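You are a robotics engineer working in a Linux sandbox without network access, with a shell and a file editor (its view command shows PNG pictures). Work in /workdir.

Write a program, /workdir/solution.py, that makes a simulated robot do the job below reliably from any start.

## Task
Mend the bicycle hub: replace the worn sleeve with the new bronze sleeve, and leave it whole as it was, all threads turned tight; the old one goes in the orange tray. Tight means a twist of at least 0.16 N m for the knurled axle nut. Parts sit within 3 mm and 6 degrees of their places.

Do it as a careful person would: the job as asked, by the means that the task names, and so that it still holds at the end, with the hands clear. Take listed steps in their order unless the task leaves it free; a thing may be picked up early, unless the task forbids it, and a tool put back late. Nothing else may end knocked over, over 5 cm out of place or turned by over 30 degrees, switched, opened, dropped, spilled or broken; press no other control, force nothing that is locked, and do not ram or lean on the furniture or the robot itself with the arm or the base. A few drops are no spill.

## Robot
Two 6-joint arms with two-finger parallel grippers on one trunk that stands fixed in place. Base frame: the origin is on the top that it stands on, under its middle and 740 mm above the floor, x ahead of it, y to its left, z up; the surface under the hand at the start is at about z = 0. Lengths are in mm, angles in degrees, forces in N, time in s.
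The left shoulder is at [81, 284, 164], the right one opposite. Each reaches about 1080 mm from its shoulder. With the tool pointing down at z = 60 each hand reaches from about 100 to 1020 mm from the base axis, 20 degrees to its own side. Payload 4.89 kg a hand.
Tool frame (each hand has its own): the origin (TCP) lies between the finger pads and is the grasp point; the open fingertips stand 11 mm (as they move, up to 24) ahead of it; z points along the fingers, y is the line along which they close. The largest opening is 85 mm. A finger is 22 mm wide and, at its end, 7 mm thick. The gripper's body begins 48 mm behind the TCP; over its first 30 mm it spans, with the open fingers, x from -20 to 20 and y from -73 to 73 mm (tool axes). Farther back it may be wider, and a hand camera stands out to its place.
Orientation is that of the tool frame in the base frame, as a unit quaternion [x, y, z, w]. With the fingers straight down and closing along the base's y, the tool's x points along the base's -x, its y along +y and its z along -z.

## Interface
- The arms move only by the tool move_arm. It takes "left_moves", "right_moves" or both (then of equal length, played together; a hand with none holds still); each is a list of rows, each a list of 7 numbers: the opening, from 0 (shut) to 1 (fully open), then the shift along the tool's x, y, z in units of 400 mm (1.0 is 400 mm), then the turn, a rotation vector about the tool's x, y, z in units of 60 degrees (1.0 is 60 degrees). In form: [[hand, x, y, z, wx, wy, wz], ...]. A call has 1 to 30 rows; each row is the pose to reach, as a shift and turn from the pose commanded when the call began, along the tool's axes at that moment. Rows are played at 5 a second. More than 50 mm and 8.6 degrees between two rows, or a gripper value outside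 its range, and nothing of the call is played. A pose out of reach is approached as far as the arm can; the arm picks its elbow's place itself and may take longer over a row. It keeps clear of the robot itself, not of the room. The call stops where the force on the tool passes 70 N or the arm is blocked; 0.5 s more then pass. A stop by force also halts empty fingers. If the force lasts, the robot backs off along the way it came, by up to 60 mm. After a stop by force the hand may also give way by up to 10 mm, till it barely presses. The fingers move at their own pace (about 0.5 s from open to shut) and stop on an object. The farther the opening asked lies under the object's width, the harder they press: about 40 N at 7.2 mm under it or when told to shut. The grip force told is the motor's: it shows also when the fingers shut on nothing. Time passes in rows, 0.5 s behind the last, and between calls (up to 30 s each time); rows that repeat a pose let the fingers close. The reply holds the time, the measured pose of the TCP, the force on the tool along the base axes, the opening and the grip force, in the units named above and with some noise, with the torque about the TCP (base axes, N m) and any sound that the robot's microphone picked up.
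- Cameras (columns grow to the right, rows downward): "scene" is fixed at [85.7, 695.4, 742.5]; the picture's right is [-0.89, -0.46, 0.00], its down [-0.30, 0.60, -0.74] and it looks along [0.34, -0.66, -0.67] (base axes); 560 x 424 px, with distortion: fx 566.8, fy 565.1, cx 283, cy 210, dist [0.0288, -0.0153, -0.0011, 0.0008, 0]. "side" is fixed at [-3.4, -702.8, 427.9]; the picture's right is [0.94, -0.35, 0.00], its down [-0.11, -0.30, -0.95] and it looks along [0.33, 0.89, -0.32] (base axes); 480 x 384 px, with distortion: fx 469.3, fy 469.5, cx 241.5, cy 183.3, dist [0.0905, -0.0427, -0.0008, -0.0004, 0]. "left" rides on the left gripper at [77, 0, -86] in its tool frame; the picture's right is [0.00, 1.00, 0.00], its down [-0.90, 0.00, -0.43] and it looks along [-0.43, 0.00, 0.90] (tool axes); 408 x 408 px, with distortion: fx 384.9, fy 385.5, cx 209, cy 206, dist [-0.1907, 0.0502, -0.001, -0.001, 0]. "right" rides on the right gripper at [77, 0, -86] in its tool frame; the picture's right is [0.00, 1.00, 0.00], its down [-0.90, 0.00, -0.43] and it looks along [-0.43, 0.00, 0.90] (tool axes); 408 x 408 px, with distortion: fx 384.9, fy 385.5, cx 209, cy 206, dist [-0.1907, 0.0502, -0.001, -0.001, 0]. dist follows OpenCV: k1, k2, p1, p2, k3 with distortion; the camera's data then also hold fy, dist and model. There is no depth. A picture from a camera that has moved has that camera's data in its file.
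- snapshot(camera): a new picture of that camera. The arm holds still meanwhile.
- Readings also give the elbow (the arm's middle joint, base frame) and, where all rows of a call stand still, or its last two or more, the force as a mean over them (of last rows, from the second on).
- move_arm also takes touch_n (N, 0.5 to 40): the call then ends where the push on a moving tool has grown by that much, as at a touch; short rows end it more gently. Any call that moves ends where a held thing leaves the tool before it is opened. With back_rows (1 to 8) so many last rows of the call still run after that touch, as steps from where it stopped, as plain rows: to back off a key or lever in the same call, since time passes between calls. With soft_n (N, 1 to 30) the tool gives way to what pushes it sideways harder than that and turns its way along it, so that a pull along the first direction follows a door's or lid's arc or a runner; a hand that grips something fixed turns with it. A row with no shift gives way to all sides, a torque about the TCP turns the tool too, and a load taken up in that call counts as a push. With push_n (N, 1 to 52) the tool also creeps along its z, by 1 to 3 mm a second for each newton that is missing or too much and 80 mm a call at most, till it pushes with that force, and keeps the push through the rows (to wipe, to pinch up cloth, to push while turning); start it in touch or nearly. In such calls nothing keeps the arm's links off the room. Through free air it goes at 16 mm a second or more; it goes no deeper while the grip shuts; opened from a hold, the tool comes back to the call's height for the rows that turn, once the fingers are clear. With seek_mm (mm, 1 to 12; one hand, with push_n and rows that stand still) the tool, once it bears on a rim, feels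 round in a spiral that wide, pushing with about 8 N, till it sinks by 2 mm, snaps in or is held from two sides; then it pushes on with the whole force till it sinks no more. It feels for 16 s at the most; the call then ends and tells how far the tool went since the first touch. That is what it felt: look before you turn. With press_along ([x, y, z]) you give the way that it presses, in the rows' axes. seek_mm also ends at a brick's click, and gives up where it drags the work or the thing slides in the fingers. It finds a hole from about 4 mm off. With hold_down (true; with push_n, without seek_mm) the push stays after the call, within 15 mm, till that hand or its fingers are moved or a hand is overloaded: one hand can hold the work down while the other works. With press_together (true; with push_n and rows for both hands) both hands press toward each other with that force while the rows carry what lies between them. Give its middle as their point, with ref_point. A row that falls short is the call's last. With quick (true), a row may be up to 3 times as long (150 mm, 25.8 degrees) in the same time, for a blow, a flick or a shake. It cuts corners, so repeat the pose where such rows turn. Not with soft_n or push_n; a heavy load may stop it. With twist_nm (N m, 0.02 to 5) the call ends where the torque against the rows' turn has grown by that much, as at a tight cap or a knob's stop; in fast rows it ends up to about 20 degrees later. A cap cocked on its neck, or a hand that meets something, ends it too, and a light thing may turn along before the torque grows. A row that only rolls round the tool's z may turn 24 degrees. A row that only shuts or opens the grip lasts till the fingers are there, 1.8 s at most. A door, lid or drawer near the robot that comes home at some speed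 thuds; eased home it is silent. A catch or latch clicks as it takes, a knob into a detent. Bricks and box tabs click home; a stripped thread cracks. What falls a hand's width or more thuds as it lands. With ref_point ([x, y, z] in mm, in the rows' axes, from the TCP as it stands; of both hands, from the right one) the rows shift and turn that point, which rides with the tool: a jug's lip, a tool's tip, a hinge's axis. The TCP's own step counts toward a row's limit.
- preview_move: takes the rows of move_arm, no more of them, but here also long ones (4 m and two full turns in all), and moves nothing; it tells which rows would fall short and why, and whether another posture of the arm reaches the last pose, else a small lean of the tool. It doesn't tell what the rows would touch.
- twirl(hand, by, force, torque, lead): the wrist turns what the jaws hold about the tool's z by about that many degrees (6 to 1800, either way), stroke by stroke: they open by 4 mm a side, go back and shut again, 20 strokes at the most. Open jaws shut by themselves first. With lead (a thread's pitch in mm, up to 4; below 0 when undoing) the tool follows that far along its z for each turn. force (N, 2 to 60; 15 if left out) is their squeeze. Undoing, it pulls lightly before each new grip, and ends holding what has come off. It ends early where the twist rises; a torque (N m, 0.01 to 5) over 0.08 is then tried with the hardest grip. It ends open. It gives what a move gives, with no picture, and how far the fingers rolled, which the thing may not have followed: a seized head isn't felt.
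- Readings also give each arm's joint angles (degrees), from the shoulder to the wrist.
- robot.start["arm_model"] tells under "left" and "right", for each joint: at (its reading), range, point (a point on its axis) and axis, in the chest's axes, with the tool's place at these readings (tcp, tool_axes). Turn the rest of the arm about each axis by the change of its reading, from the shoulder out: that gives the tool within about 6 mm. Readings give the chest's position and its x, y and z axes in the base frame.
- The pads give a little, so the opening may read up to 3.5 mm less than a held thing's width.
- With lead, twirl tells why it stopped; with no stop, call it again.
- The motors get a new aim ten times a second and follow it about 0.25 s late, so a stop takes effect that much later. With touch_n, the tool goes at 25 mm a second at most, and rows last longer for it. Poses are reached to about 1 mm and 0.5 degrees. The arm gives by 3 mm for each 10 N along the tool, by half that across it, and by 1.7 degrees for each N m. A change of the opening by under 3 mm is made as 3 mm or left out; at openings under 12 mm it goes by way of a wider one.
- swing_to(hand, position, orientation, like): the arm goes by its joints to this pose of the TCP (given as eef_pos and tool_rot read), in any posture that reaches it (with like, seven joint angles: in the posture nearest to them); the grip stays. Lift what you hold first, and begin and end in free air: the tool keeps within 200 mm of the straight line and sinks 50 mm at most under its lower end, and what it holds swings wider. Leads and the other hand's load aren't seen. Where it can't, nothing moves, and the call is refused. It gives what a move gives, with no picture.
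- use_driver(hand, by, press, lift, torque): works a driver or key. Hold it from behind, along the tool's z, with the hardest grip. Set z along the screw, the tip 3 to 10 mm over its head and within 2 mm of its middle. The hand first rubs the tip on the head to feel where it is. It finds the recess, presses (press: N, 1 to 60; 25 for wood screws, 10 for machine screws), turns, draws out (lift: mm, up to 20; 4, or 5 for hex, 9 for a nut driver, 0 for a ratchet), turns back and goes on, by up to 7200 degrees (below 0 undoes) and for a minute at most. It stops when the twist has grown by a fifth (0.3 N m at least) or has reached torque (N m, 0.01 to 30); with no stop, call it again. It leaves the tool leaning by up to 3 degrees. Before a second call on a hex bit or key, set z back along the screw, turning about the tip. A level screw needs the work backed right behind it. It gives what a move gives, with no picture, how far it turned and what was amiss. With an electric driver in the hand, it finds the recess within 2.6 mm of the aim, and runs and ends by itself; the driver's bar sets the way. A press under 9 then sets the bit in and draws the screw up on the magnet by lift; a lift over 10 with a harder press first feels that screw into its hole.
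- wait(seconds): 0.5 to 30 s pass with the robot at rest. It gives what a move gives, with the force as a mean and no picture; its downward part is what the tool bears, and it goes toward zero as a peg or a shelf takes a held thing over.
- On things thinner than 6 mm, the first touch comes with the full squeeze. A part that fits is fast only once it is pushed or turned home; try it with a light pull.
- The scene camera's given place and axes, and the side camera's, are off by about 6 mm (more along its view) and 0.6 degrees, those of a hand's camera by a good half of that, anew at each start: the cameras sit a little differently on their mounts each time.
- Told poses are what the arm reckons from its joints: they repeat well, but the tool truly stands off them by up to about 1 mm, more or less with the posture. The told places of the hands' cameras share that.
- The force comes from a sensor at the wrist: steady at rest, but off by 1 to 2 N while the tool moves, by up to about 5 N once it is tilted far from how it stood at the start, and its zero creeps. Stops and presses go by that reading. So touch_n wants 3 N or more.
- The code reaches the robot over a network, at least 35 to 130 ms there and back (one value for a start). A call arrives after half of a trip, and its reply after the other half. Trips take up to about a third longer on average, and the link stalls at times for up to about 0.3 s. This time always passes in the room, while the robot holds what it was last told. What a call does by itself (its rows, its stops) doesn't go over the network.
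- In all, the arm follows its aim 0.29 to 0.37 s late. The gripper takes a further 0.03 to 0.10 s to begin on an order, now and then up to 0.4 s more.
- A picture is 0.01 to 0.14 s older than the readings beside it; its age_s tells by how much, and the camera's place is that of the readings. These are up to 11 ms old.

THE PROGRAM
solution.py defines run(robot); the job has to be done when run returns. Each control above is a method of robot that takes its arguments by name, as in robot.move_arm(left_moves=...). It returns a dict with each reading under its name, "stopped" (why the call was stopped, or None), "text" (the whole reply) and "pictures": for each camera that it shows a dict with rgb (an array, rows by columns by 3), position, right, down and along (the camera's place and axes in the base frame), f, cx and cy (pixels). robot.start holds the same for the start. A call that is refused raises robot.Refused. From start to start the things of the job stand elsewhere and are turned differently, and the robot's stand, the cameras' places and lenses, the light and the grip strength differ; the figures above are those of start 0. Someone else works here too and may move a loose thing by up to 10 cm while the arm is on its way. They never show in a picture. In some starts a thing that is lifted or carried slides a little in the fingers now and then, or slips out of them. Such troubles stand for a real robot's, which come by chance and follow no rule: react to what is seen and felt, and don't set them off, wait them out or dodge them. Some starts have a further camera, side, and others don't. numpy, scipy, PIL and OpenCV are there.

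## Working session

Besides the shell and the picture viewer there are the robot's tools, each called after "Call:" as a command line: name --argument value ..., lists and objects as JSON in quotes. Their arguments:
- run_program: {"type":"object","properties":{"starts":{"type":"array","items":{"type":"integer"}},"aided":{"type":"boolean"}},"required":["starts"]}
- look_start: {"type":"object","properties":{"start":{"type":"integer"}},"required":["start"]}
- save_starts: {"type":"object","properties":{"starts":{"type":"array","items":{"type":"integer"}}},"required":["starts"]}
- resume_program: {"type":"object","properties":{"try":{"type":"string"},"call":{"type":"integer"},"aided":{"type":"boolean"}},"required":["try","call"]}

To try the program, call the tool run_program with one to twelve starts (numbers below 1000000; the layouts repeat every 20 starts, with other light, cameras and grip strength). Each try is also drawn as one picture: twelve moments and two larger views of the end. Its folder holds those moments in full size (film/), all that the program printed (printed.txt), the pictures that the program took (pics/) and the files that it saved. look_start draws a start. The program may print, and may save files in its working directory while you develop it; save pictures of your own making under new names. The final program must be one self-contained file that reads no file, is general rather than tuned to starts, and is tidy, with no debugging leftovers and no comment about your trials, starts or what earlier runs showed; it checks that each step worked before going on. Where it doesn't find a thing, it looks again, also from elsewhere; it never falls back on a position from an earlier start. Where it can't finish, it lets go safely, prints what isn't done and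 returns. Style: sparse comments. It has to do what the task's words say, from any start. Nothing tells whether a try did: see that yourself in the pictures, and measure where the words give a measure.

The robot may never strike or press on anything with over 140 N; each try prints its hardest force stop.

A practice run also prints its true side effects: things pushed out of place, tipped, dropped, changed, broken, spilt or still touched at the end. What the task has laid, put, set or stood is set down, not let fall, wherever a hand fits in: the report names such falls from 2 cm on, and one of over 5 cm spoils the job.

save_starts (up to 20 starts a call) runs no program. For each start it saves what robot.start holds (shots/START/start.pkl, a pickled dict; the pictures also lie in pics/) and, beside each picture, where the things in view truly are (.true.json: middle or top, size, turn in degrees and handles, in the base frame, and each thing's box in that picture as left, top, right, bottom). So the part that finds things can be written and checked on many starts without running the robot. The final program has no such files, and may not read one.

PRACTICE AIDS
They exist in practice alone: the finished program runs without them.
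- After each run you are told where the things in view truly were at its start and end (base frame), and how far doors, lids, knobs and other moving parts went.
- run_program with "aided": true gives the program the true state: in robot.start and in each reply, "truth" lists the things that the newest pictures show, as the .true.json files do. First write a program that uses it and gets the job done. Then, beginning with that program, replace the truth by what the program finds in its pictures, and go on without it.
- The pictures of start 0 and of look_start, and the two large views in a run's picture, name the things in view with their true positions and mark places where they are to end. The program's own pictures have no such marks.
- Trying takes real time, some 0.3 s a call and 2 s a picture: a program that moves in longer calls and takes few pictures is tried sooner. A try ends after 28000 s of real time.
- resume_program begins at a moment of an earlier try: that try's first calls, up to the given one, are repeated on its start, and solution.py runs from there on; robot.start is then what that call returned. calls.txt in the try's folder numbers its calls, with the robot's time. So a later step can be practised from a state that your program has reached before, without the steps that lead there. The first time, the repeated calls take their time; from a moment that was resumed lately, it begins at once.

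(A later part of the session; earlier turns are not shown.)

```bash
cd /workdir && ls && wc -l src/*.py && cat src/a_head.py src/b_arm.py
```

```text
__pycache__
base.py
dv.py
exp1.py
exp2.py
exp3.py
exp4.py
exp5.py
exp6.py
exp7.py
mont.py
pics
runs
shots
show.py
solution.py
src
start0
tmp
   75 src/a_head.py
  104 src/b_arm.py
  105 src/c_shape.py
  141 src/d_view.py
   72 src/e_find.py
  193 src/f_bench.py
  692 src/g_job.py
    2 src/k_const.py
 1384 total
"""Replace the worn sleeve of a bicycle hub, working with the left arm and its hand camera."""
from collections import namedtuple
from functools import lru_cache

import cv2
import numpy as np
from scipy.optimize import least_squares
from scipy.spatial.transform import Rotation as Rot

norm = np.linalg.norm
X, Y, Z = np.eye(3)
DOWN = Rot.from_quat([0, 1, 0, 0])
CAMERA_AT = np.array([77.0, 0.0, -86.0])
CAMERA_ALONG = np.array([-0.432, 0.0, 0.902])
WRIST = 242.0
WRIST_OFFSET = 134.0
AXLE_TOP = 149.0
PITCH = 1.5
TIGHT = 0.26
EDGE_FLOOR = 0.012


class GiveUp(Exception):
    pass


class Slipped(Exception):
    pass


class Blocked(Exception):
    pass


def unit(v):
    return np.asarray(v, float) / max(norm(v), 1e-9)


def at(xy, z):
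    return np.array([xy[0], xy[1], z], float)


def turn(vector):
    return Rot.from_rotvec(vector, degrees=True)


def wrap(angle):
    return (angle + 180.0) % 360.0 - 180.0


def heading(angle):
    return np.array([np.cos(np.radians(angle)), np.sin(np.radians(angle)), 0.0])


def bearing(v):
    return np.degrees(np.arctan2(v[1], v[0]))


def angle_between(a, b):
    return np.degrees(np.arccos(np.clip(unit(a) @ unit(b), -1, 1)))


def swing(a, b):
    """Rotation vector of the shortest turn from direction a to direction b."""
    return unit(np.cross(a, b)) * angle_between(a, b)


def orient(yaw, lean=(0, 0, 0)):
    return turn(lean) * turn(Z * yaw) * DOWN


def yaw_and_lean(rot):
    lean = swing(-Z, rot.apply(Z))
    return (turn(-lean) * rot * DOWN.inv()).as_rotvec(degrees=True)[2], lean


class Arm:
    """One arm, moved in base coordinates. pos and rot are commanded; tcp and tool are measured."""

    def __init__(self, robot, side):
        self.robot, self.side = robot, side
        self.base = at(robot.start['arm_model'][side]['point'][0], 0)
        self.opening = 85.0
        self.read(robot.start)
        self.pos, self.rot = self.tcp, self.tool

    def read(self, reply):
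        self.tcp = np.array(reply[self.side + '_eef_pos'], float)
        self.tool = Rot.from_quat(reply[self.side + '_tool_rot'])
        self.force = np.array(reply[self.side + '_force'], float)
        self.twist = reply[self.side + '_ft_torque'][2]
        self.width = reply[self.side + '_gripper_width']
        self.wrist = reply[self.side + '_joint angles'][-1]
        self.stopped = reply['stopped']

    def rows(self, steps):
        rows = [[self.opening / 85, *(shift / 400), *(spin / 60)] for shift, spin in steps]
        return {self.side + '_moves': np.array(rows).tolist()}

    def steps(self, poses):
        back = self.rot.inv()
        return [(back.apply(p - self.pos), (back * r).as_rotvec(degrees=True)) for p, r in poses]

    def play(self, steps, **options):
        """Play (shift, turn) steps in tool axes; False if the call was stopped or fell short."""
        self.read(self.robot.move_arm(**self.rows(steps), **options))
        shift, spin = steps[-1]
        if self.stopped:
            fine = [(np.zeros(3), np.zeros(3))] + steps
            fine = np.array([np.concatenate(step) for step in fine])
            fine = np.concatenate([np.linspace(a, b, 40) for a, b in zip(fine, fine[1:])])
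            miss = norm(self.pos + self.rot.apply(fine[:, :3]) - self.tcp, axis=1)
            miss += np.degrees((self.tool.inv() * self.rot * turn(fine[:, 3:])).magnitude())
            shift, spin = np.split(fine[miss.argmin()], 2)
        self.pos, self.rot = self.pos + self.rot.apply(shift), self.rot * turn(spin)
        astray = norm(self.pos - self.tcp) > 2.5 + 0.35 * norm(self.force)
        if astray or 'push_n' in options:
            self.pos = self.tcp
        if np.degrees((self.tool.inv() * self.rot).magnitude()) > 3:
            self.rot, astray = self.tool, True
        return not (self.stopped or astray)

    def follow(self, poses, **options):
        return all(self.play(self.steps(poses[i:i + 20]), **options) for i in range(0, len(poses), 20))

    def line(self, pos, step=30.0, hold=0, **options):
        count = max(1, int(np.ceil(norm(pos - self.pos) / step)))
        points = [*np.linspace(self.pos, pos, count + 1)[1:]] + [pos] * hold
        return self.follow([(p, self.rot) for p in points], **options)

    def jaws(self, opening):
        self.opening = min(opening, 85.0)
        return self.line(self.pos)

    def roll(self, angle, advance=0.0, step=23.5, **options):
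        count = int(np.clip(np.ceil(abs(angle) / step), 1, 30))
        return self.play([(Z * advance * k, Z * angle * k) for k in np.arange(1, count + 1) / count], **options)

    def plane(self, pos, rot):
        """Heading of the vertical plane in which the arm stands for a tool pose."""
        wrist = (pos - rot.apply(Z) * WRIST - self.base)[:2]
        offset = np.degrees(np.arcsin(min(1.0, WRIST_OFFSET / norm(wrist))))
        return bearing(wrist) + offset * np.sign(self.base[1])

    def wrist_joints(self, pos, rot):
        """Points along the wrist for a tool pose, and the angle of its last joint."""
        across = heading(self.plane(pos, rot) + 90)
        link = unit(np.cross(across, rot.apply(Z)))
        centre = pos - rot.apply(Z) * WRIST
        points = [centre + link * a + across * b for a, b in ((0, 0), (50, 0), (100, 0), (100, 65), (100, 130))]
        return np.array(points), bearing(rot.inv().apply(link))

    def suits(self, pos, rot):
        """A quick guess at whether a pose is comfortably in reach."""
        points, roll = self.wrist_joints(pos, rot)
        near, far = norm((points[2] - self.base)[:2]), norm(points[-1] - self.base - Z * 163)
        return abs(roll) < 160 and near > 175 and far < 800

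    def arc(self, start, end, step=35.0):
        """Poses on a way that bends round the arm's own base and keeps the wrist roll in range."""
        ends = []
        for pos, rot in (start, end):
            out = pos - self.base
            plane, (yaw, lean) = self.plane(pos, rot), yaw_and_lean(rot)
            ends.append([norm(out[:2]), bearing(out), pos[2], plane + wrap(yaw - plane), *lean])
        span = np.diff(ends, axis=0)[0]
        length = norm([span[0], np.radians(span[1]) * max(ends[0][0], ends[1][0]), span[2]])
        count = int(max(length / step, (abs(span[3]) + norm(span[4:])) / 8.3)) + 1
        return [(self.base + heading(e[1]) * e[0] + Z * e[2], orient(e[3], e[4:]))
                for e in np.linspace(*ends, count + 1)[1:]]

    def reaches(self, poses):
        """Ask the robot whether it can go through these poses in turn."""
        way = self.arc((self.pos, self.rot), poses[0])[::-6][::-1] + poses[1:]
        try:
            return 'short' not in self.robot.preview_move(**self.rows(self.steps(way)))['text']
        except self.robot.Refused:
            return False
```

```bash
cd /workdir && cat src/c_shape.py src/d_view.py src/e_find.py
```

```text
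def frame(axis):
    return turn(swing(Z, axis) if axis[2] > -0.9999 else X * 180).as_matrix()


def ring(radius, z, spacing):
    a = np.linspace(0, 2 * np.pi, int(2 * np.pi * radius / spacing) + 4, endpoint=False)
    return np.c_[radius * np.cos(a), radius * np.sin(a), np.full(len(a), z)]


def lattice(low, high, spacing):
    sides = [np.linspace(a, b, int(np.ceil(abs(b - a) / spacing)) + 1) for a, b in zip(low, high)]
    return np.stack(np.meshgrid(*sides), axis=-1).reshape(-1, 3)


class Shape:
    """A turned part: bands of (bottom, top, outer radius, bore radius) and marks of (height, radius).

    Its own axes have their origin at half its height. Teeth stand out from the widest band.
    """

    def __init__(self, bands, marks=(), teeth=0.0):
        bands = np.array(bands, float)
        self.height = bands[:, 1].max()
        self.bands = bands - [self.height / 2, self.height / 2, 0, 0]
        self.solid = self.bands.copy()
        self.solid[bands[:, 2].argmax(), 2] += teeth
        self.radius = self.solid[:, 2].max()
        self.skin = np.concatenate([ring(r, z, 8) for low, high, r, _ in self.solid
                                    for z in np.linspace(low, high, int((high - low) / 12) + 2)])
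        self.rims = [(z - self.height / 2, r, 1, -1) for z, r in marks]
        for band in self.bands:
            for end, face in ((0, -1), (1, 1)):
                shared = self.bands[self.bands[:, 1 - end] == band[end], 2:]
                for r, limit in ((band[2], -0.5 if band[1] - band[0] < 3.5 else -1), (band[3], 0)):
                    if r > 0 and r not in shared:
                        self.rims.append((band[end], r, face, limit))

    def depth(self, points, bands):
        r, z = norm(points[..., :2], axis=-1)[..., None], points[..., 2:]
        low, high, outer, bore = bands.T
        return np.minimum(np.minimum(z - low, high - z), np.minimum(outer - r, r - bore)).max(axis=-1)

    def distance(self, points, centre, axis):
        return -self.depth((points - centre) @ frame(axis), self.solid)

    def rest_height(self, axis):
        """How far the centre stands above the lowest point."""
        return (self.solid[:, 2:3] * norm(axis[:2]) - self.solid[:, :2] * axis[2]).max()

    def outline(self, eye, spacing):
        """Points and tangents of the edges that are seen from eye."""
        points = [ring(r, z, spacing) for z, r, face, limit in self.rims if face * unit(eye - Z * z)[2] >= limit]
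        tangents = [np.cross(Z, p) / norm(p[0, :2]) for p in points]
        for low, high, r, _ in self.bands:
            if norm(eye[:2]) > r + 1 and high - low > 3.5:
                z = np.arange(low + spacing / 2, high, spacing)
                for side in (1, -1):
                    edge = heading(bearing(eye) + side * np.degrees(np.arccos(r / norm(eye[:2]))))
                    points.append(edge * r + np.outer(z, Z))
                    tangents.append(np.tile(Z, (len(z), 1)))
        points, tangents = np.concatenate(points), np.concatenate(tangents)
        rays = (eye - points) / norm(eye - points, axis=1)[:, None]
        way = points[:, None] + rays[:, None] * np.arange(0.9, self.height + self.radius, 2.0)[:, None]
        seen = self.depth(way, self.bands).max(axis=1) < 0.15
        return points[seen], tangents[seen]


class Part:
    """A loose part. seat: height of its foot on the hub. width, above: its grip along the axis, with the
    TCP that far above its foot. waist: (height, half length, diameter) of the band for other grips."""

    def __init__(self, name, shape, seat, width, above, waist, two_way=False, hues=None):
        self.name, self.shape, self.width, self.two_way, self.hues = name, shape, width, two_way, hues
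        self.home = seat + shape.height / 2
        self.above = above - shape.height / 2
        self.waist = (waist[0] - shape.height / 2, *waist[1:])
        self.centre, self.axis = None, Z

    @property
    def tilt(self):
        return angle_between(self.axis, Z)


def make_parts():
    nut = Shape([(0, 4, 10.4, 5.1), (4, 15, 13.45, 5.1)])
    sprocket = Shape([(0, 4.5, 16.9, 5.3), (4.5, 7.5, 30.4, 5.3), (7.5, 20, 14.5, 5.3)], teeth=3.6)
    bearing = Shape([(0, 12, 15.5, 5.5)], [(z, r) for z in (0, 12) for r in (8.6, 13.1)])
    shell = Shape([(0, 7.5, 22.5, 20), (7.5, 10.5, 27.9, 20), (10.5, 54.7, 22.2, 20), (54.7, 57.7, 27.9, 5.4),
                   (57.7, 65.3, 21.2, 5.4), (65.3, 68.3, 21.2, 17.5)])
    sleeve = Shape([(0, 36, 16.55, 8.7)], [(z, 16.55) for z in (9, 18, 27)])
    return (Part('axle nut', nut, 140, 27, 26, (9.5, 5.5, 27)),
            Part('sprocket', sprocket, 119, 29, 32.5, (6, 1.5, 67)),
            Part('bearing', bearing, 107, 31, 28.5, (6, 6, 31), two_way=True),
            Part('hub shell', shell, 42, 42, 80.5, (32.5, 22, 44)),
            Part('worn sleeve', sleeve, 54, 33, 49.5, (18, 18, 33), two_way=True, hues=(8, 29)),
            Part('bronze sleeve', sleeve, 54, 33, 49.5, (18, 18, 33), two_way=True, hues=(29, 62)))


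STACK = Shape([(0, 3, 27.9, 0), (3, 47.6, 22.2, 0), (47.6, 50.6, 27.9, 0), (50.6, 74, 21, 0), (74, 77, 30.3, 0),
               (77, 89.5, 14.6, 0), (94.5, 105.5, 13.45, 5.1)])
STACK_MIDDLE = 155 - STACK.height / 2

HOLDER_POST = Shape([(0, 10, 22.5, 0), (10, 20, 17.5, 0), (20, 26, 8.5, 0), (26, AXLE_TOP - 32, 5, 0)])


class View:
    """A picture without its lens distortion, with its edge strength for each edge direction."""
    BINS = 12

    def __init__(self, picture, error, tool, tcp, width, holding):
        rgb, self.f = picture['rgb'], picture['f']
        self.centre = np.array(rgb.shape[1::-1]) * 0.56
        self.size = tuple(int(v) for v in self.centre * 2)
        lens = np.array([[self.f, 0, picture['cx']], [0, picture.get('fy', self.f), picture['cy']], [0, 0, 1]])
        flat = np.array([[self.f, 0, self.centre[0]], [0, self.f, self.centre[1]], [0, 0, 1]])
        dist = np.array(picture.get('dist', [0] * 5), float)
        maps = cv2.initUndistortRectifyMap(lens, dist, None, flat, self.size, cv2.CV_32FC1)
        self.rgb = cv2.remap(rgb, *maps, cv2.INTER_CUBIC, borderMode=cv2.BORDER_REPLICATE)
        self.valid = cv2.erode(cv2.remap(np.ones(rgb.shape[:2], np.uint8), *maps, cv2.INTER_NEAREST),
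                               np.ones((5, 5)), borderValue=0)
        axes = np.array([picture[key] for key in ('right', 'down', 'along')], float).T
        self.told = np.array(picture['position'], float), Rot.from_matrix(axes).as_matrix()
        self.correct(error)
        for corners in finger_boxes(width, holding):
            cv2.fillConvexPoly(self.valid, cv2.convexHull(np.int32(self.project(tcp + tool.apply(corners)))), 0)
        tone = cv2.GaussianBlur(np.log(self.rgb.astype(np.float32) + 25), (0, 0), 0.8)
        self.gx, self.gy = (cv2.Sobel(tone, cv2.CV_32F, *d, scale=1 / 8) for d in ((1, 0), (0, 1)))
        self.hsv = cv2.cvtColor(cv2.GaussianBlur(self.rgb, (0, 0), 1).astype(np.float32) / 255, cv2.COLOR_RGB2HSV)
        self.maps = {}

    def pose(self, error):
        eye, axes = self.told
        return eye + axes @ error[:3], axes @ turn(error[3:]).as_matrix()

    def correct(self, error):
        self.eye, self.axes = self.pose(error)

    def project(self, points, pose=None):
        eye, axes = pose or (self.eye, self.axes)
        local = (points - eye) @ axes
        return local[..., :2] / np.maximum(local[..., 2:], 5) * self.f + self.centre

    def on_plane(self, pixels, z):
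        rays = np.insert((np.asarray(pixels) - self.centre) / self.f, 2, 1, axis=-1) @ self.axes.T
        return self.eye + rays * (z - self.eye[2]) / np.minimum(rays[..., 2:], -1e-3)

    def scale(self, point):
        return self.f / max((point - self.eye) @ self.axes[:, 2], 20)

    def lookup(self, image, points):
        u, v = np.moveaxis(np.clip(np.round(self.project(points)), 0, np.subtract(self.size, 1)).astype(int), -1, 0)
        return image[v, u]

    def shows(self, points):
        return self.lookup(self.valid, points) > 0

    def evidence(self, slack):
        """Per edge direction and pixel: up to about 1 for an edge within slack pixels, below 0 for none."""
        if slack not in self.maps:
            layers = []
            for angle in np.arange(self.BINS) * np.pi / self.BINS:
                c, s = np.float32([np.cos(angle), np.sin(angle)])
                edge = np.abs(self.gx * c + self.gy * s) - np.abs(self.gy * c - self.gx * s)
                edge = np.maximum(edge.max(axis=2), 0)
                edge = edge / (cv2.dilate(edge, np.ones((3, 3))) + EDGE_FLOOR)
                edge = cv2.dilate(edge, cv2.getStructuringElement(cv2.MORPH_ELLIPSE, (2 * slack + 1,) * 2))
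                layers.append((edge * 1.7 - 0.55) * self.valid)
            self.maps[slack] = np.array(layers, np.float32)
        return self.maps[slack]

    def edges(self, shape, centre, axis, spacing):
        """The shape's visible edge points (from its centre), their normals in the picture, their lengths."""
        axes = frame(axis)
        points, tangents = shape.outline((self.eye - centre) @ axes, spacing)
        points = points @ axes.T
        along = self.project(centre + points + tangents @ axes.T * 0.5) - self.project(centre + points)
        length = norm(along, axis=1) + 1e-6
        return points, along[:, ::-1] * [1, -1] / length[:, None], length * 2 * spacing / self.scale(centre)

    def match(self, points, normals, reach):
        """The strongest edge across each point within reach pixels: its place and a weight."""
        pixels = self.project(points)
        steps = np.arange(-reach - 0.5, reach + 0.75, 0.25)
        u, v = np.float32(np.moveaxis(pixels[:, None] + normals[:, None] * steps[:, None], -1, 0))
        gx, gy = (cv2.remap(g, u, v, cv2.INTER_CUBIC) for g in (self.gx, self.gy))
        nx, ny = normals.T[:, :, None, None]
        edge = norm(gx * nx + gy * ny, axis=2) - 0.5 * norm(gy * nx - gx * ny, axis=2)
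        peak = (edge[:, 1:-1] >= edge[:, :-2]) & (edge[:, 1:-1] >= edge[:, 2:])
        edge = np.maximum(edge[:, 1:-1], 0) * peak
        edge = edge / (edge + 3 * EDGE_FLOOR) * np.exp(-0.5 * (steps[1:-1] / reach) ** 2)
        return pixels + normals * steps[1:-1][edge.argmax(axis=1), None], edge.max(axis=1) * self.shows(points)


def finger_boxes(width, holding):
    """Corners of boxes that cover what the fingers hide, in tool axes."""
    tip, inner = fingertip(width), max(width / 2 - (0 if holding else 2), 0)
    boxes = [(12, inner, inner + 10, tip - 40, tip + 1.5), (12, inner + 5, inner + 18, tip - 45, tip - 4),
             (17, min(inner, 24), inner + 30, -55, tip - 38)]
    return [np.array([(x, side * y, z) for x in (half, 6 if holding else -half) for y in (near, far)
                      for z in (back, front)]) for half, near, far, back, front in boxes for side in (1, -1)]


def fingertip(width):
    return 24 - 57 + np.sqrt(57 ** 2 - (max(width - 12, 0) / 2) ** 2)


def scores(shape, views, centres, axis, slack):
    """Length (mm) of the shape's edges that the views confirm, less those they deny, for each centre."""
    middle, total = centres.mean(axis=0), np.zeros(len(centres))
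    for view in views:
        pixels = int(round(slack * view.scale(middle)))
        points, normals, length = view.edges(shape, middle, axis, max(1.5, 2 * slack))
        layer = np.round(np.arctan2(normals[:, 1], normals[:, 0]) / np.pi * View.BINS).astype(int) % View.BINS
        local = np.float32((centres - view.eye) @ view.axes).T[:, :, None] + np.float32(points @ view.axes).T[:, None]
        zoom = view.f / np.maximum(local[2], 5)
        u, v = (np.clip(local[k] * zoom + np.float32(view.centre[k] + 0.5), 0, view.size[k] - 1).astype(np.int32)
                for k in (0, 1))
        total += view.evidence(pixels)[layer, v, u] @ length
    return total / len(views)


def align(shape, views, place, spread, reaches=(3, 2, 1.5)):
    """Fit the parameters of place(x) -> (centre, axis, camera error or None) to the edges in the views."""
    x = np.zeros(len(spread))
    for reach in reaches:
        centre, axis, error = place(x)
        pairs = []
        for view in views:
            if error is not None:
                view.correct(error)
            points, normals, length = view.edges(shape, centre, axis, 1.5)
            if len(points):
                pixels, weight = view.match(centre + points, normals, reach)
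                pairs.append((view, points, pixels, normals * (weight * np.sqrt(length / 1.5))[:, None]))

        def misfit(y, first=axis):
            centre, axis, error = place(y)
            spin = turn(swing(first, axis))
            return np.concatenate([y / spread] + [
                ((view.project(centre + spin.apply(points), None if error is None else view.pose(error))
                  - pixels) * normals).sum(axis=1) for view, points, pixels, normals in pairs])

        x = least_squares(misfit, x, x_scale=spread, loss='soft_l1', f_scale=0.4, max_nfev=12).x
    return x


Sighting = namedtuple('Sighting', 'score quality centre axis')


def sighting(shape, views, centre, axis):
    """quality is the score's share of the edge length; edges that are out of sight count for nothing."""
    score = scores(shape, views, centre[None], axis, 0.3)[0]
    length = np.mean([view.edges(shape, centre, axis, 1.5)[2].sum() for view in views])
    return Sighting(score, score / length, centre, axis)


def best_places(shape, views, centres, axis, slack, tile=80.0):
    """The best of the centres in each tile of space."""
    tiles = np.unique(np.floor((centres - centres.min(axis=0)) / tile), axis=0, return_inverse=True)[1].ravel()
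    for k in range(tiles.max() + 1):
        group = centres[tiles == k]
        score = scores(shape, views, group, axis, slack)
        yield Sighting(score.max(), 0, group[score.argmax()], axis)


def leaders(found, count, apart=6.0, turned=25.0):
    kept = []
    for one in sorted(found, key=lambda s: -s.score):
        if all(norm(one.centre - s.centre) > apart or angle_between(one.axis, s.axis) > turned for s in kept):
            kept.append(one)
        if len(kept) == count:
            break
    return kept


def polish(shape, views, centre, axis, reach, resting):
    """Fit a pose closely. A resting part keeps its height and its tilt."""
    around = np.array([reach, reach, 0 if resting else reach])
    if resting:
        axes = [axis] if abs(axis[2]) > 0.99 else [turn(Z * a).apply(axis) for a in (-6, 0, 6)]
    else:
        axes = [axis] + [frame(axis) @ unit(Z + heading(a) * 0.16) for a in range(0, 360, 60)]
    centres = lattice(centre - around, centre + around, 1.0 if resting else 1.5)
    _, _, centre, axis = leaders([s for a in axes for s in best_places(shape, views, centres, a, 0.7)], 1)[0]
    if resting:
        def place(x):
            return centre + at(x, 0), turn(Z * x[2]).apply(axis), None
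        x = align(shape, views, place, np.array([2.0, 2, 5]))
    else:
        def place(x):
            return centre + x[:3], frame(axis) @ turn(at(x[3:], 0)).apply(Z), None
        x = align(shape, views, place, np.array([3.0, 3, 3, 8, 8]), (4, 3, 2, 1.5))
    return sighting(shape, views, *place(x)[:2])


def resting_axes(part, step):
    axes = [Z] if part.two_way else [Z, -Z]
    if part.shape.radius < 2 * part.shape.height * 0.8 or part.two_way:
        axes += [heading(a) for a in range(0, 180 if part.two_way else 360, step)]
    return axes


def any_axes(part):
    k = np.arange(110) + 0.5
    z, a = 1 - k / 55, np.radians(137.5 * k)
    axes = np.c_[np.sqrt(1 - z * z) * np.cos(a), np.sqrt(1 - z * z) * np.sin(a), z]
    return axes[z > 0] if part.two_way else axes


def has_colour(part, views, seen):
    if part.hues is None:
        return True
    points = seen.centre + part.shape.skin * 0.8 @ frame(seen.axis).T
    hue, saturation, _ = np.concatenate([view.lookup(view.hsv, points[view.shows(points)]) for view in views]).T
    hue = hue[saturation > 0.36]
    return len(hue) > 0.3 * len(saturation) and part.hues[0] < np.median(hue) < part.hues[1]
```

```bash
cd /workdir && cat src/f_bench.py
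```

```text
Box = namedtuple('Box', 'centre yaw half')


def box_distance(points, box):
    beyond = np.abs((points - box.centre) @ turn(Z * box.yaw).as_matrix()) - box.half
    return norm(np.maximum(beyond, 0), axis=-1) + np.minimum(beyond.max(axis=-1), 0)


def is_green(hsv):
    return (hsv[..., 0] > 66) & (hsv[..., 0] < 175) & (hsv[..., 1] > 0.07)


def is_red(hsv):
    return (wrap(hsv[..., 0]) > -15) & (wrap(hsv[..., 0]) < 13) & (hsv[..., 1] > 0.25)


def is_orange(hsv):
    return (hsv[..., 0] > 12.5) & (hsv[..., 0] < 30) & (hsv[..., 1] > 0.45) & (hsv[..., 2] > 0.3)


def rectangle(points):
    """Centre, heading of the short side, and (short, long) size of the rectangle round some points."""
    centre, size, yaw = cv2.minAreaRect(np.float32(points[:, :2]))
    return at(centre, 0), yaw + 90 * (size[0] > size[1]), np.sort(size)


class Bench:
    """What stands on the table, as far as it has been seen."""
    CELL = 4.0
    CELLS = np.stack(np.meshgrid(np.arange(-200, 900, CELL), np.arange(-700, 900, CELL), [0.0], indexing='ij'),
                     axis=-1)[:, :, 0]

    def __init__(self, parts, bases):
        self.parts, self.bases = parts, bases
        self.seen = np.zeros(self.CELLS.shape[:2], bool)
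        self.green = self.seen.copy()
        self.hub = self.tray = self.leaflet = None
        self.holder, self.avoided = [], []

    def note_table(self, view):
        shown = view.shows(self.CELLS) & (norm(self.CELLS - view.eye, axis=-1) < 1.5 * view.eye[2])
        self.seen |= shown
        self.green |= shown & is_green(view.lookup(view.hsv, self.CELLS))

    def cell_values(self, image, points):
        index = np.round((points[:, :2] - self.CELLS[0, 0, :2]) / self.CELL).astype(int)
        return image[tuple(np.clip(index, 0, np.subtract(image.shape, 1)).T)]

    def on_table(self, points):
        solid = cv2.morphologyEx(np.uint8(self.green), cv2.MORPH_OPEN, np.ones((9, 9)))
        inside = cv2.fillConvexPoly(np.zeros_like(solid), cv2.convexHull(cv2.findNonZero(solid)), 1)
        return self.cell_values(inside, points) > 0

    def hub_guesses(self, views):
        found = []
        for view in views:
            red = np.uint8(view.shows(self.CELLS) & is_red(view.lookup(view.hsv, self.CELLS)))
            red = cv2.blur(np.float32(red), (25, 25)) > 0.1
            centres = self.CELLS[red & view.shows(self.CELLS + Z * 155)] + Z * STACK_MIDDLE
            if len(centres):
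                found += [polish(STACK, [view], s.centre, Z, 4, True)
                          for s in leaders(best_places(STACK, [view], centres, Z, 2.0, 50), 2)]
        return [at(s.centre, 0) for s in leaders(found, 3, apart=30) if s.quality > 0.2]

    def note_holder(self, views):
        cells = lattice(self.hub + [-100, -100, 10], self.hub + [100, 100, 10], 2)
        red = sum(view.shows(cells) & is_red(view.lookup(view.hsv, cells)) for view in views) > 1
        green = sum(view.shows(cells) & is_green(view.lookup(view.hsv, cells)) for view in views) > 0
        plate = cells[red & ~green & (norm(cells - self.hub, axis=1) < 82)]
        yaw = (rectangle(plate)[1] + 90) % 180 - 90 if len(plate) > 200 else 0.0
        pieces = [((0, 0, 5), (45, 64, 5)), ((0, 0, 21), (22, 24, 11)), ((45, 0, 38), (25, 9, 5))]
        pieces += [((x, y, 13), (7, 7, 3)) for x in (-33, 33) for y in (-52, 52)]
        self.holder = [Box(self.hub + turn(Z * yaw).apply(centre), yaw, half) for centre, half in pieces]

    def note_tray(self, views):
        """Update the tray's place from the view that shows it best; False if none shows it whole."""
        found = []
        for view in views:
            orange = np.uint8(is_orange(view.hsv) & (view.valid > 0))
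            for outline in cv2.findContours(orange, cv2.RETR_EXTERNAL, cv2.CHAIN_APPROX_SIMPLE)[0]:
                middle = view.on_plane(outline[:, 0].mean(axis=0), 28)
                scale = view.scale(middle)
                if cv2.contourArea(outline) < 6000 * scale ** 2:
                    continue
                blob = cv2.drawContours(np.zeros_like(orange), [outline], -1, 1, -1)
                disc = cv2.getStructuringElement(cv2.MORPH_ELLIPSE, (int(22 * scale) * 2 + 1,) * 2)
                pixels = cv2.findNonZero(cv2.morphologyEx(blob, cv2.MORPH_OPEN, disc))
                if pixels is not None:
                    centre, yaw, size = rectangle(view.on_plane(pixels[:, 0], 28))
                    miss = np.abs(size - [110, 130]).sum() + angle_between(view.eye - centre, Z) / 4
                    found.append((miss, Box(centre + Z * 15, yaw, (57, 67, 15))))
        miss, tray = min(found, key=lambda item: item[0], default=(np.inf, None))
        if miss < 30:
            self.tray = tray
        return miss < 30

    def note_leaflet(self):
        """Fit the line of the leaflet's foot to the near edge of what hides the table beyond the hub."""
        self.leaflet = None
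        hidden = self.seen & ~self.green & (self.distance(self.CELLS + Z * 2) > 10)
        hidden = cv2.morphologyEx(np.uint8(hidden), cv2.MORPH_OPEN, np.ones((3, 21))) > 0
        front = np.zeros_like(hidden)
        front[2:] = hidden[2:] & ~hidden[1:-1] & self.green[:-2]
        ahead = self.CELLS - self.hub
        points = self.CELLS[front & (ahead[..., 0] > 50) & (np.abs(ahead[..., 1]) < 430)]
        lines = []
        for yaw in np.arange(-40, 40.1, 1.0):
            depths = points @ heading(yaw)
            lines += [((np.abs(depths - d) < 4).sum(), yaw, d) for d in np.unique(np.round(depths / 2) * 2)]
        if not lines:
            return False
        _, yaw, depth = max(lines)
        along = np.sort(points[np.abs(points @ heading(yaw) - depth) < 5] @ heading(yaw + 90))
        along = max(np.split(along, np.nonzero(np.diff(along) > 120)[0] + 1), key=len)
        low, high = min(along[0], along[-1] - 425), max(along[-1], along[0] + 425)
        foot = heading(yaw) * (depth - 10) + heading(yaw + 90) * (low + high) / 2
        self.leaflet = Box(foot + heading(yaw) * 100 + Z * 135, yaw, (100, (high - low) / 2 + 4, 135))
        return along[-1] - along[0] > 300

    def in_tray(self, point):
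        return box_distance(at(point, 15), self.tray) < -15 and point[2] < 30

    def floor(self, points):
        """Height of the flat surface under each point."""
        flat = points * [1, 1, 0]
        height = 10.0 * (box_distance(flat + Z * 5, self.holder[0]) < 0)
        return height + 4.0 * (box_distance(flat + Z * 15, self.tray) < -4)

    def on_axle(self, part):
        return part.centre is not None and norm((part.centre - self.hub)[:2]) < 5 and part.tilt < 10

    def loose_distance(self, points, skip=()):
        return np.min([np.full(points.shape[:-1], np.inf)] + [
            part.shape.distance(points, part.centre, part.axis)
            for part in self.parts if part.centre is not None and part not in skip], axis=0)

    def leaflet_distance(self, points):
        """Distance from the leaning leaflet, and from the wall behind the farthest thing seen on the table."""
        if self.leaflet is None:
            return np.full(points.shape[:-1], np.inf)
        depth = (points - self.leaflet.centre) @ heading(self.leaflet.yaw) + self.leaflet.half[0]
        wall = max(self.CELLS[self.green.any(axis=1), 0, 0].max(), self.leaflet.centre[0] + 130)
        leaflet = np.maximum(box_distance(points, self.leaflet), 0.45 * points[..., 2] - 0.89 * depth)
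        return np.minimum(leaflet, wall - points[..., 0])

    def distance(self, points, skip=()):
        """Distance of points from everything but the table top and the parts to skip."""
        gaps = [self.loose_distance(points, skip), self.leaflet_distance(points)]
        gaps += [box_distance(points, box) for box in self.holder + self.avoided]
        gaps += [np.maximum(norm((points - base)[..., :2], axis=-1) - radius, points[..., 2] - height)
                 for base, radius, height in [(0, 58, 140)] + [(base, 80, 230) for base in self.bases]]
        if self.hub is not None:
            gaps.append(HOLDER_POST.distance(points, self.hub + Z * (AXLE_TOP + 32) / 2, Z))
        if self.tray is not None:
            hollow = Box(self.tray.centre + Z * 89, self.tray.yaw, (45, 55, 100))
            gaps.append(np.maximum(box_distance(points, self.tray), -box_distance(points, hollow)))
        return np.min(gaps, axis=0)

    def free_spots(self, part):
        """Places on the table to set a part down, the best first."""
        spots = lattice(self.hub + [-200, -360, 0], self.hub + [320, 360, 0], 16)
        bare = cv2.distanceTransform(np.uint8(cv2.morphologyEx(np.uint8(self.green), cv2.MORPH_CLOSE,
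                                                               np.ones((15, 15)))), cv2.DIST_L2, 5) * self.CELL
        room = np.minimum(self.distance(spots + Z * 5, [part]), self.cell_values(bare, spots)) - part.shape.radius
        room = np.minimum(room, norm(spots - self.bases[0], axis=1) - 235)
        room = np.minimum(room, norm(spots, axis=1) - 130)
        order = np.argsort(norm(spots - self.hub, axis=1) - 8 * np.minimum(room, 65))
        chosen = []
        for spot in spots[order][room[order] > 15]:
            if all(norm(spot - other) > 45 for other in chosen):
                chosen.append(spot)
        return chosen[:12]


@lru_cache
def hand_model(width):
    """Spheres (x, y, z, radius) that stand for the gripper and its camera, in tool axes."""
    tip, y = fingertip(width), width / 2
    finger = np.concatenate([lattice((-11, y, tip - 37), (11, y, tip), 3.2),
                             lattice((-11, y + 7, tip - 37), (11, y + 7, tip), 8),
                             lattice((-9, y + 15, tip - 30), (9, y + 15, tip - 6), 9)])
    spheres = [np.insert(finger, 3, 0, axis=1)]
    for share in np.linspace(0, 1, 4):
        outer = (1 - share) * (y + 17) + share * 64
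        z = (1 - share) * (tip - 38) - share * 58
        spheres.append(np.insert(lattice((-11, y * (1 - share) + 14, z), (11, outer, z), 12), 3, 9, axis=1))
    spheres.append(np.insert(lattice((-10, 0, -74), (10, 62, -60), 16), 3, 12, axis=1))
    spheres = np.concatenate(spheres)
    body = [(0, 0, -100, 44), (0, 0, -130, 44), (-42, 0, -105, 24), (50, 0, -105, 16), (83, 0, -99, 27),
            (0, 0, -170, 46), (0, 0, -205, 50)]
    return np.concatenate([spheres, spheres * [1, -1, 1, 1], body])
```

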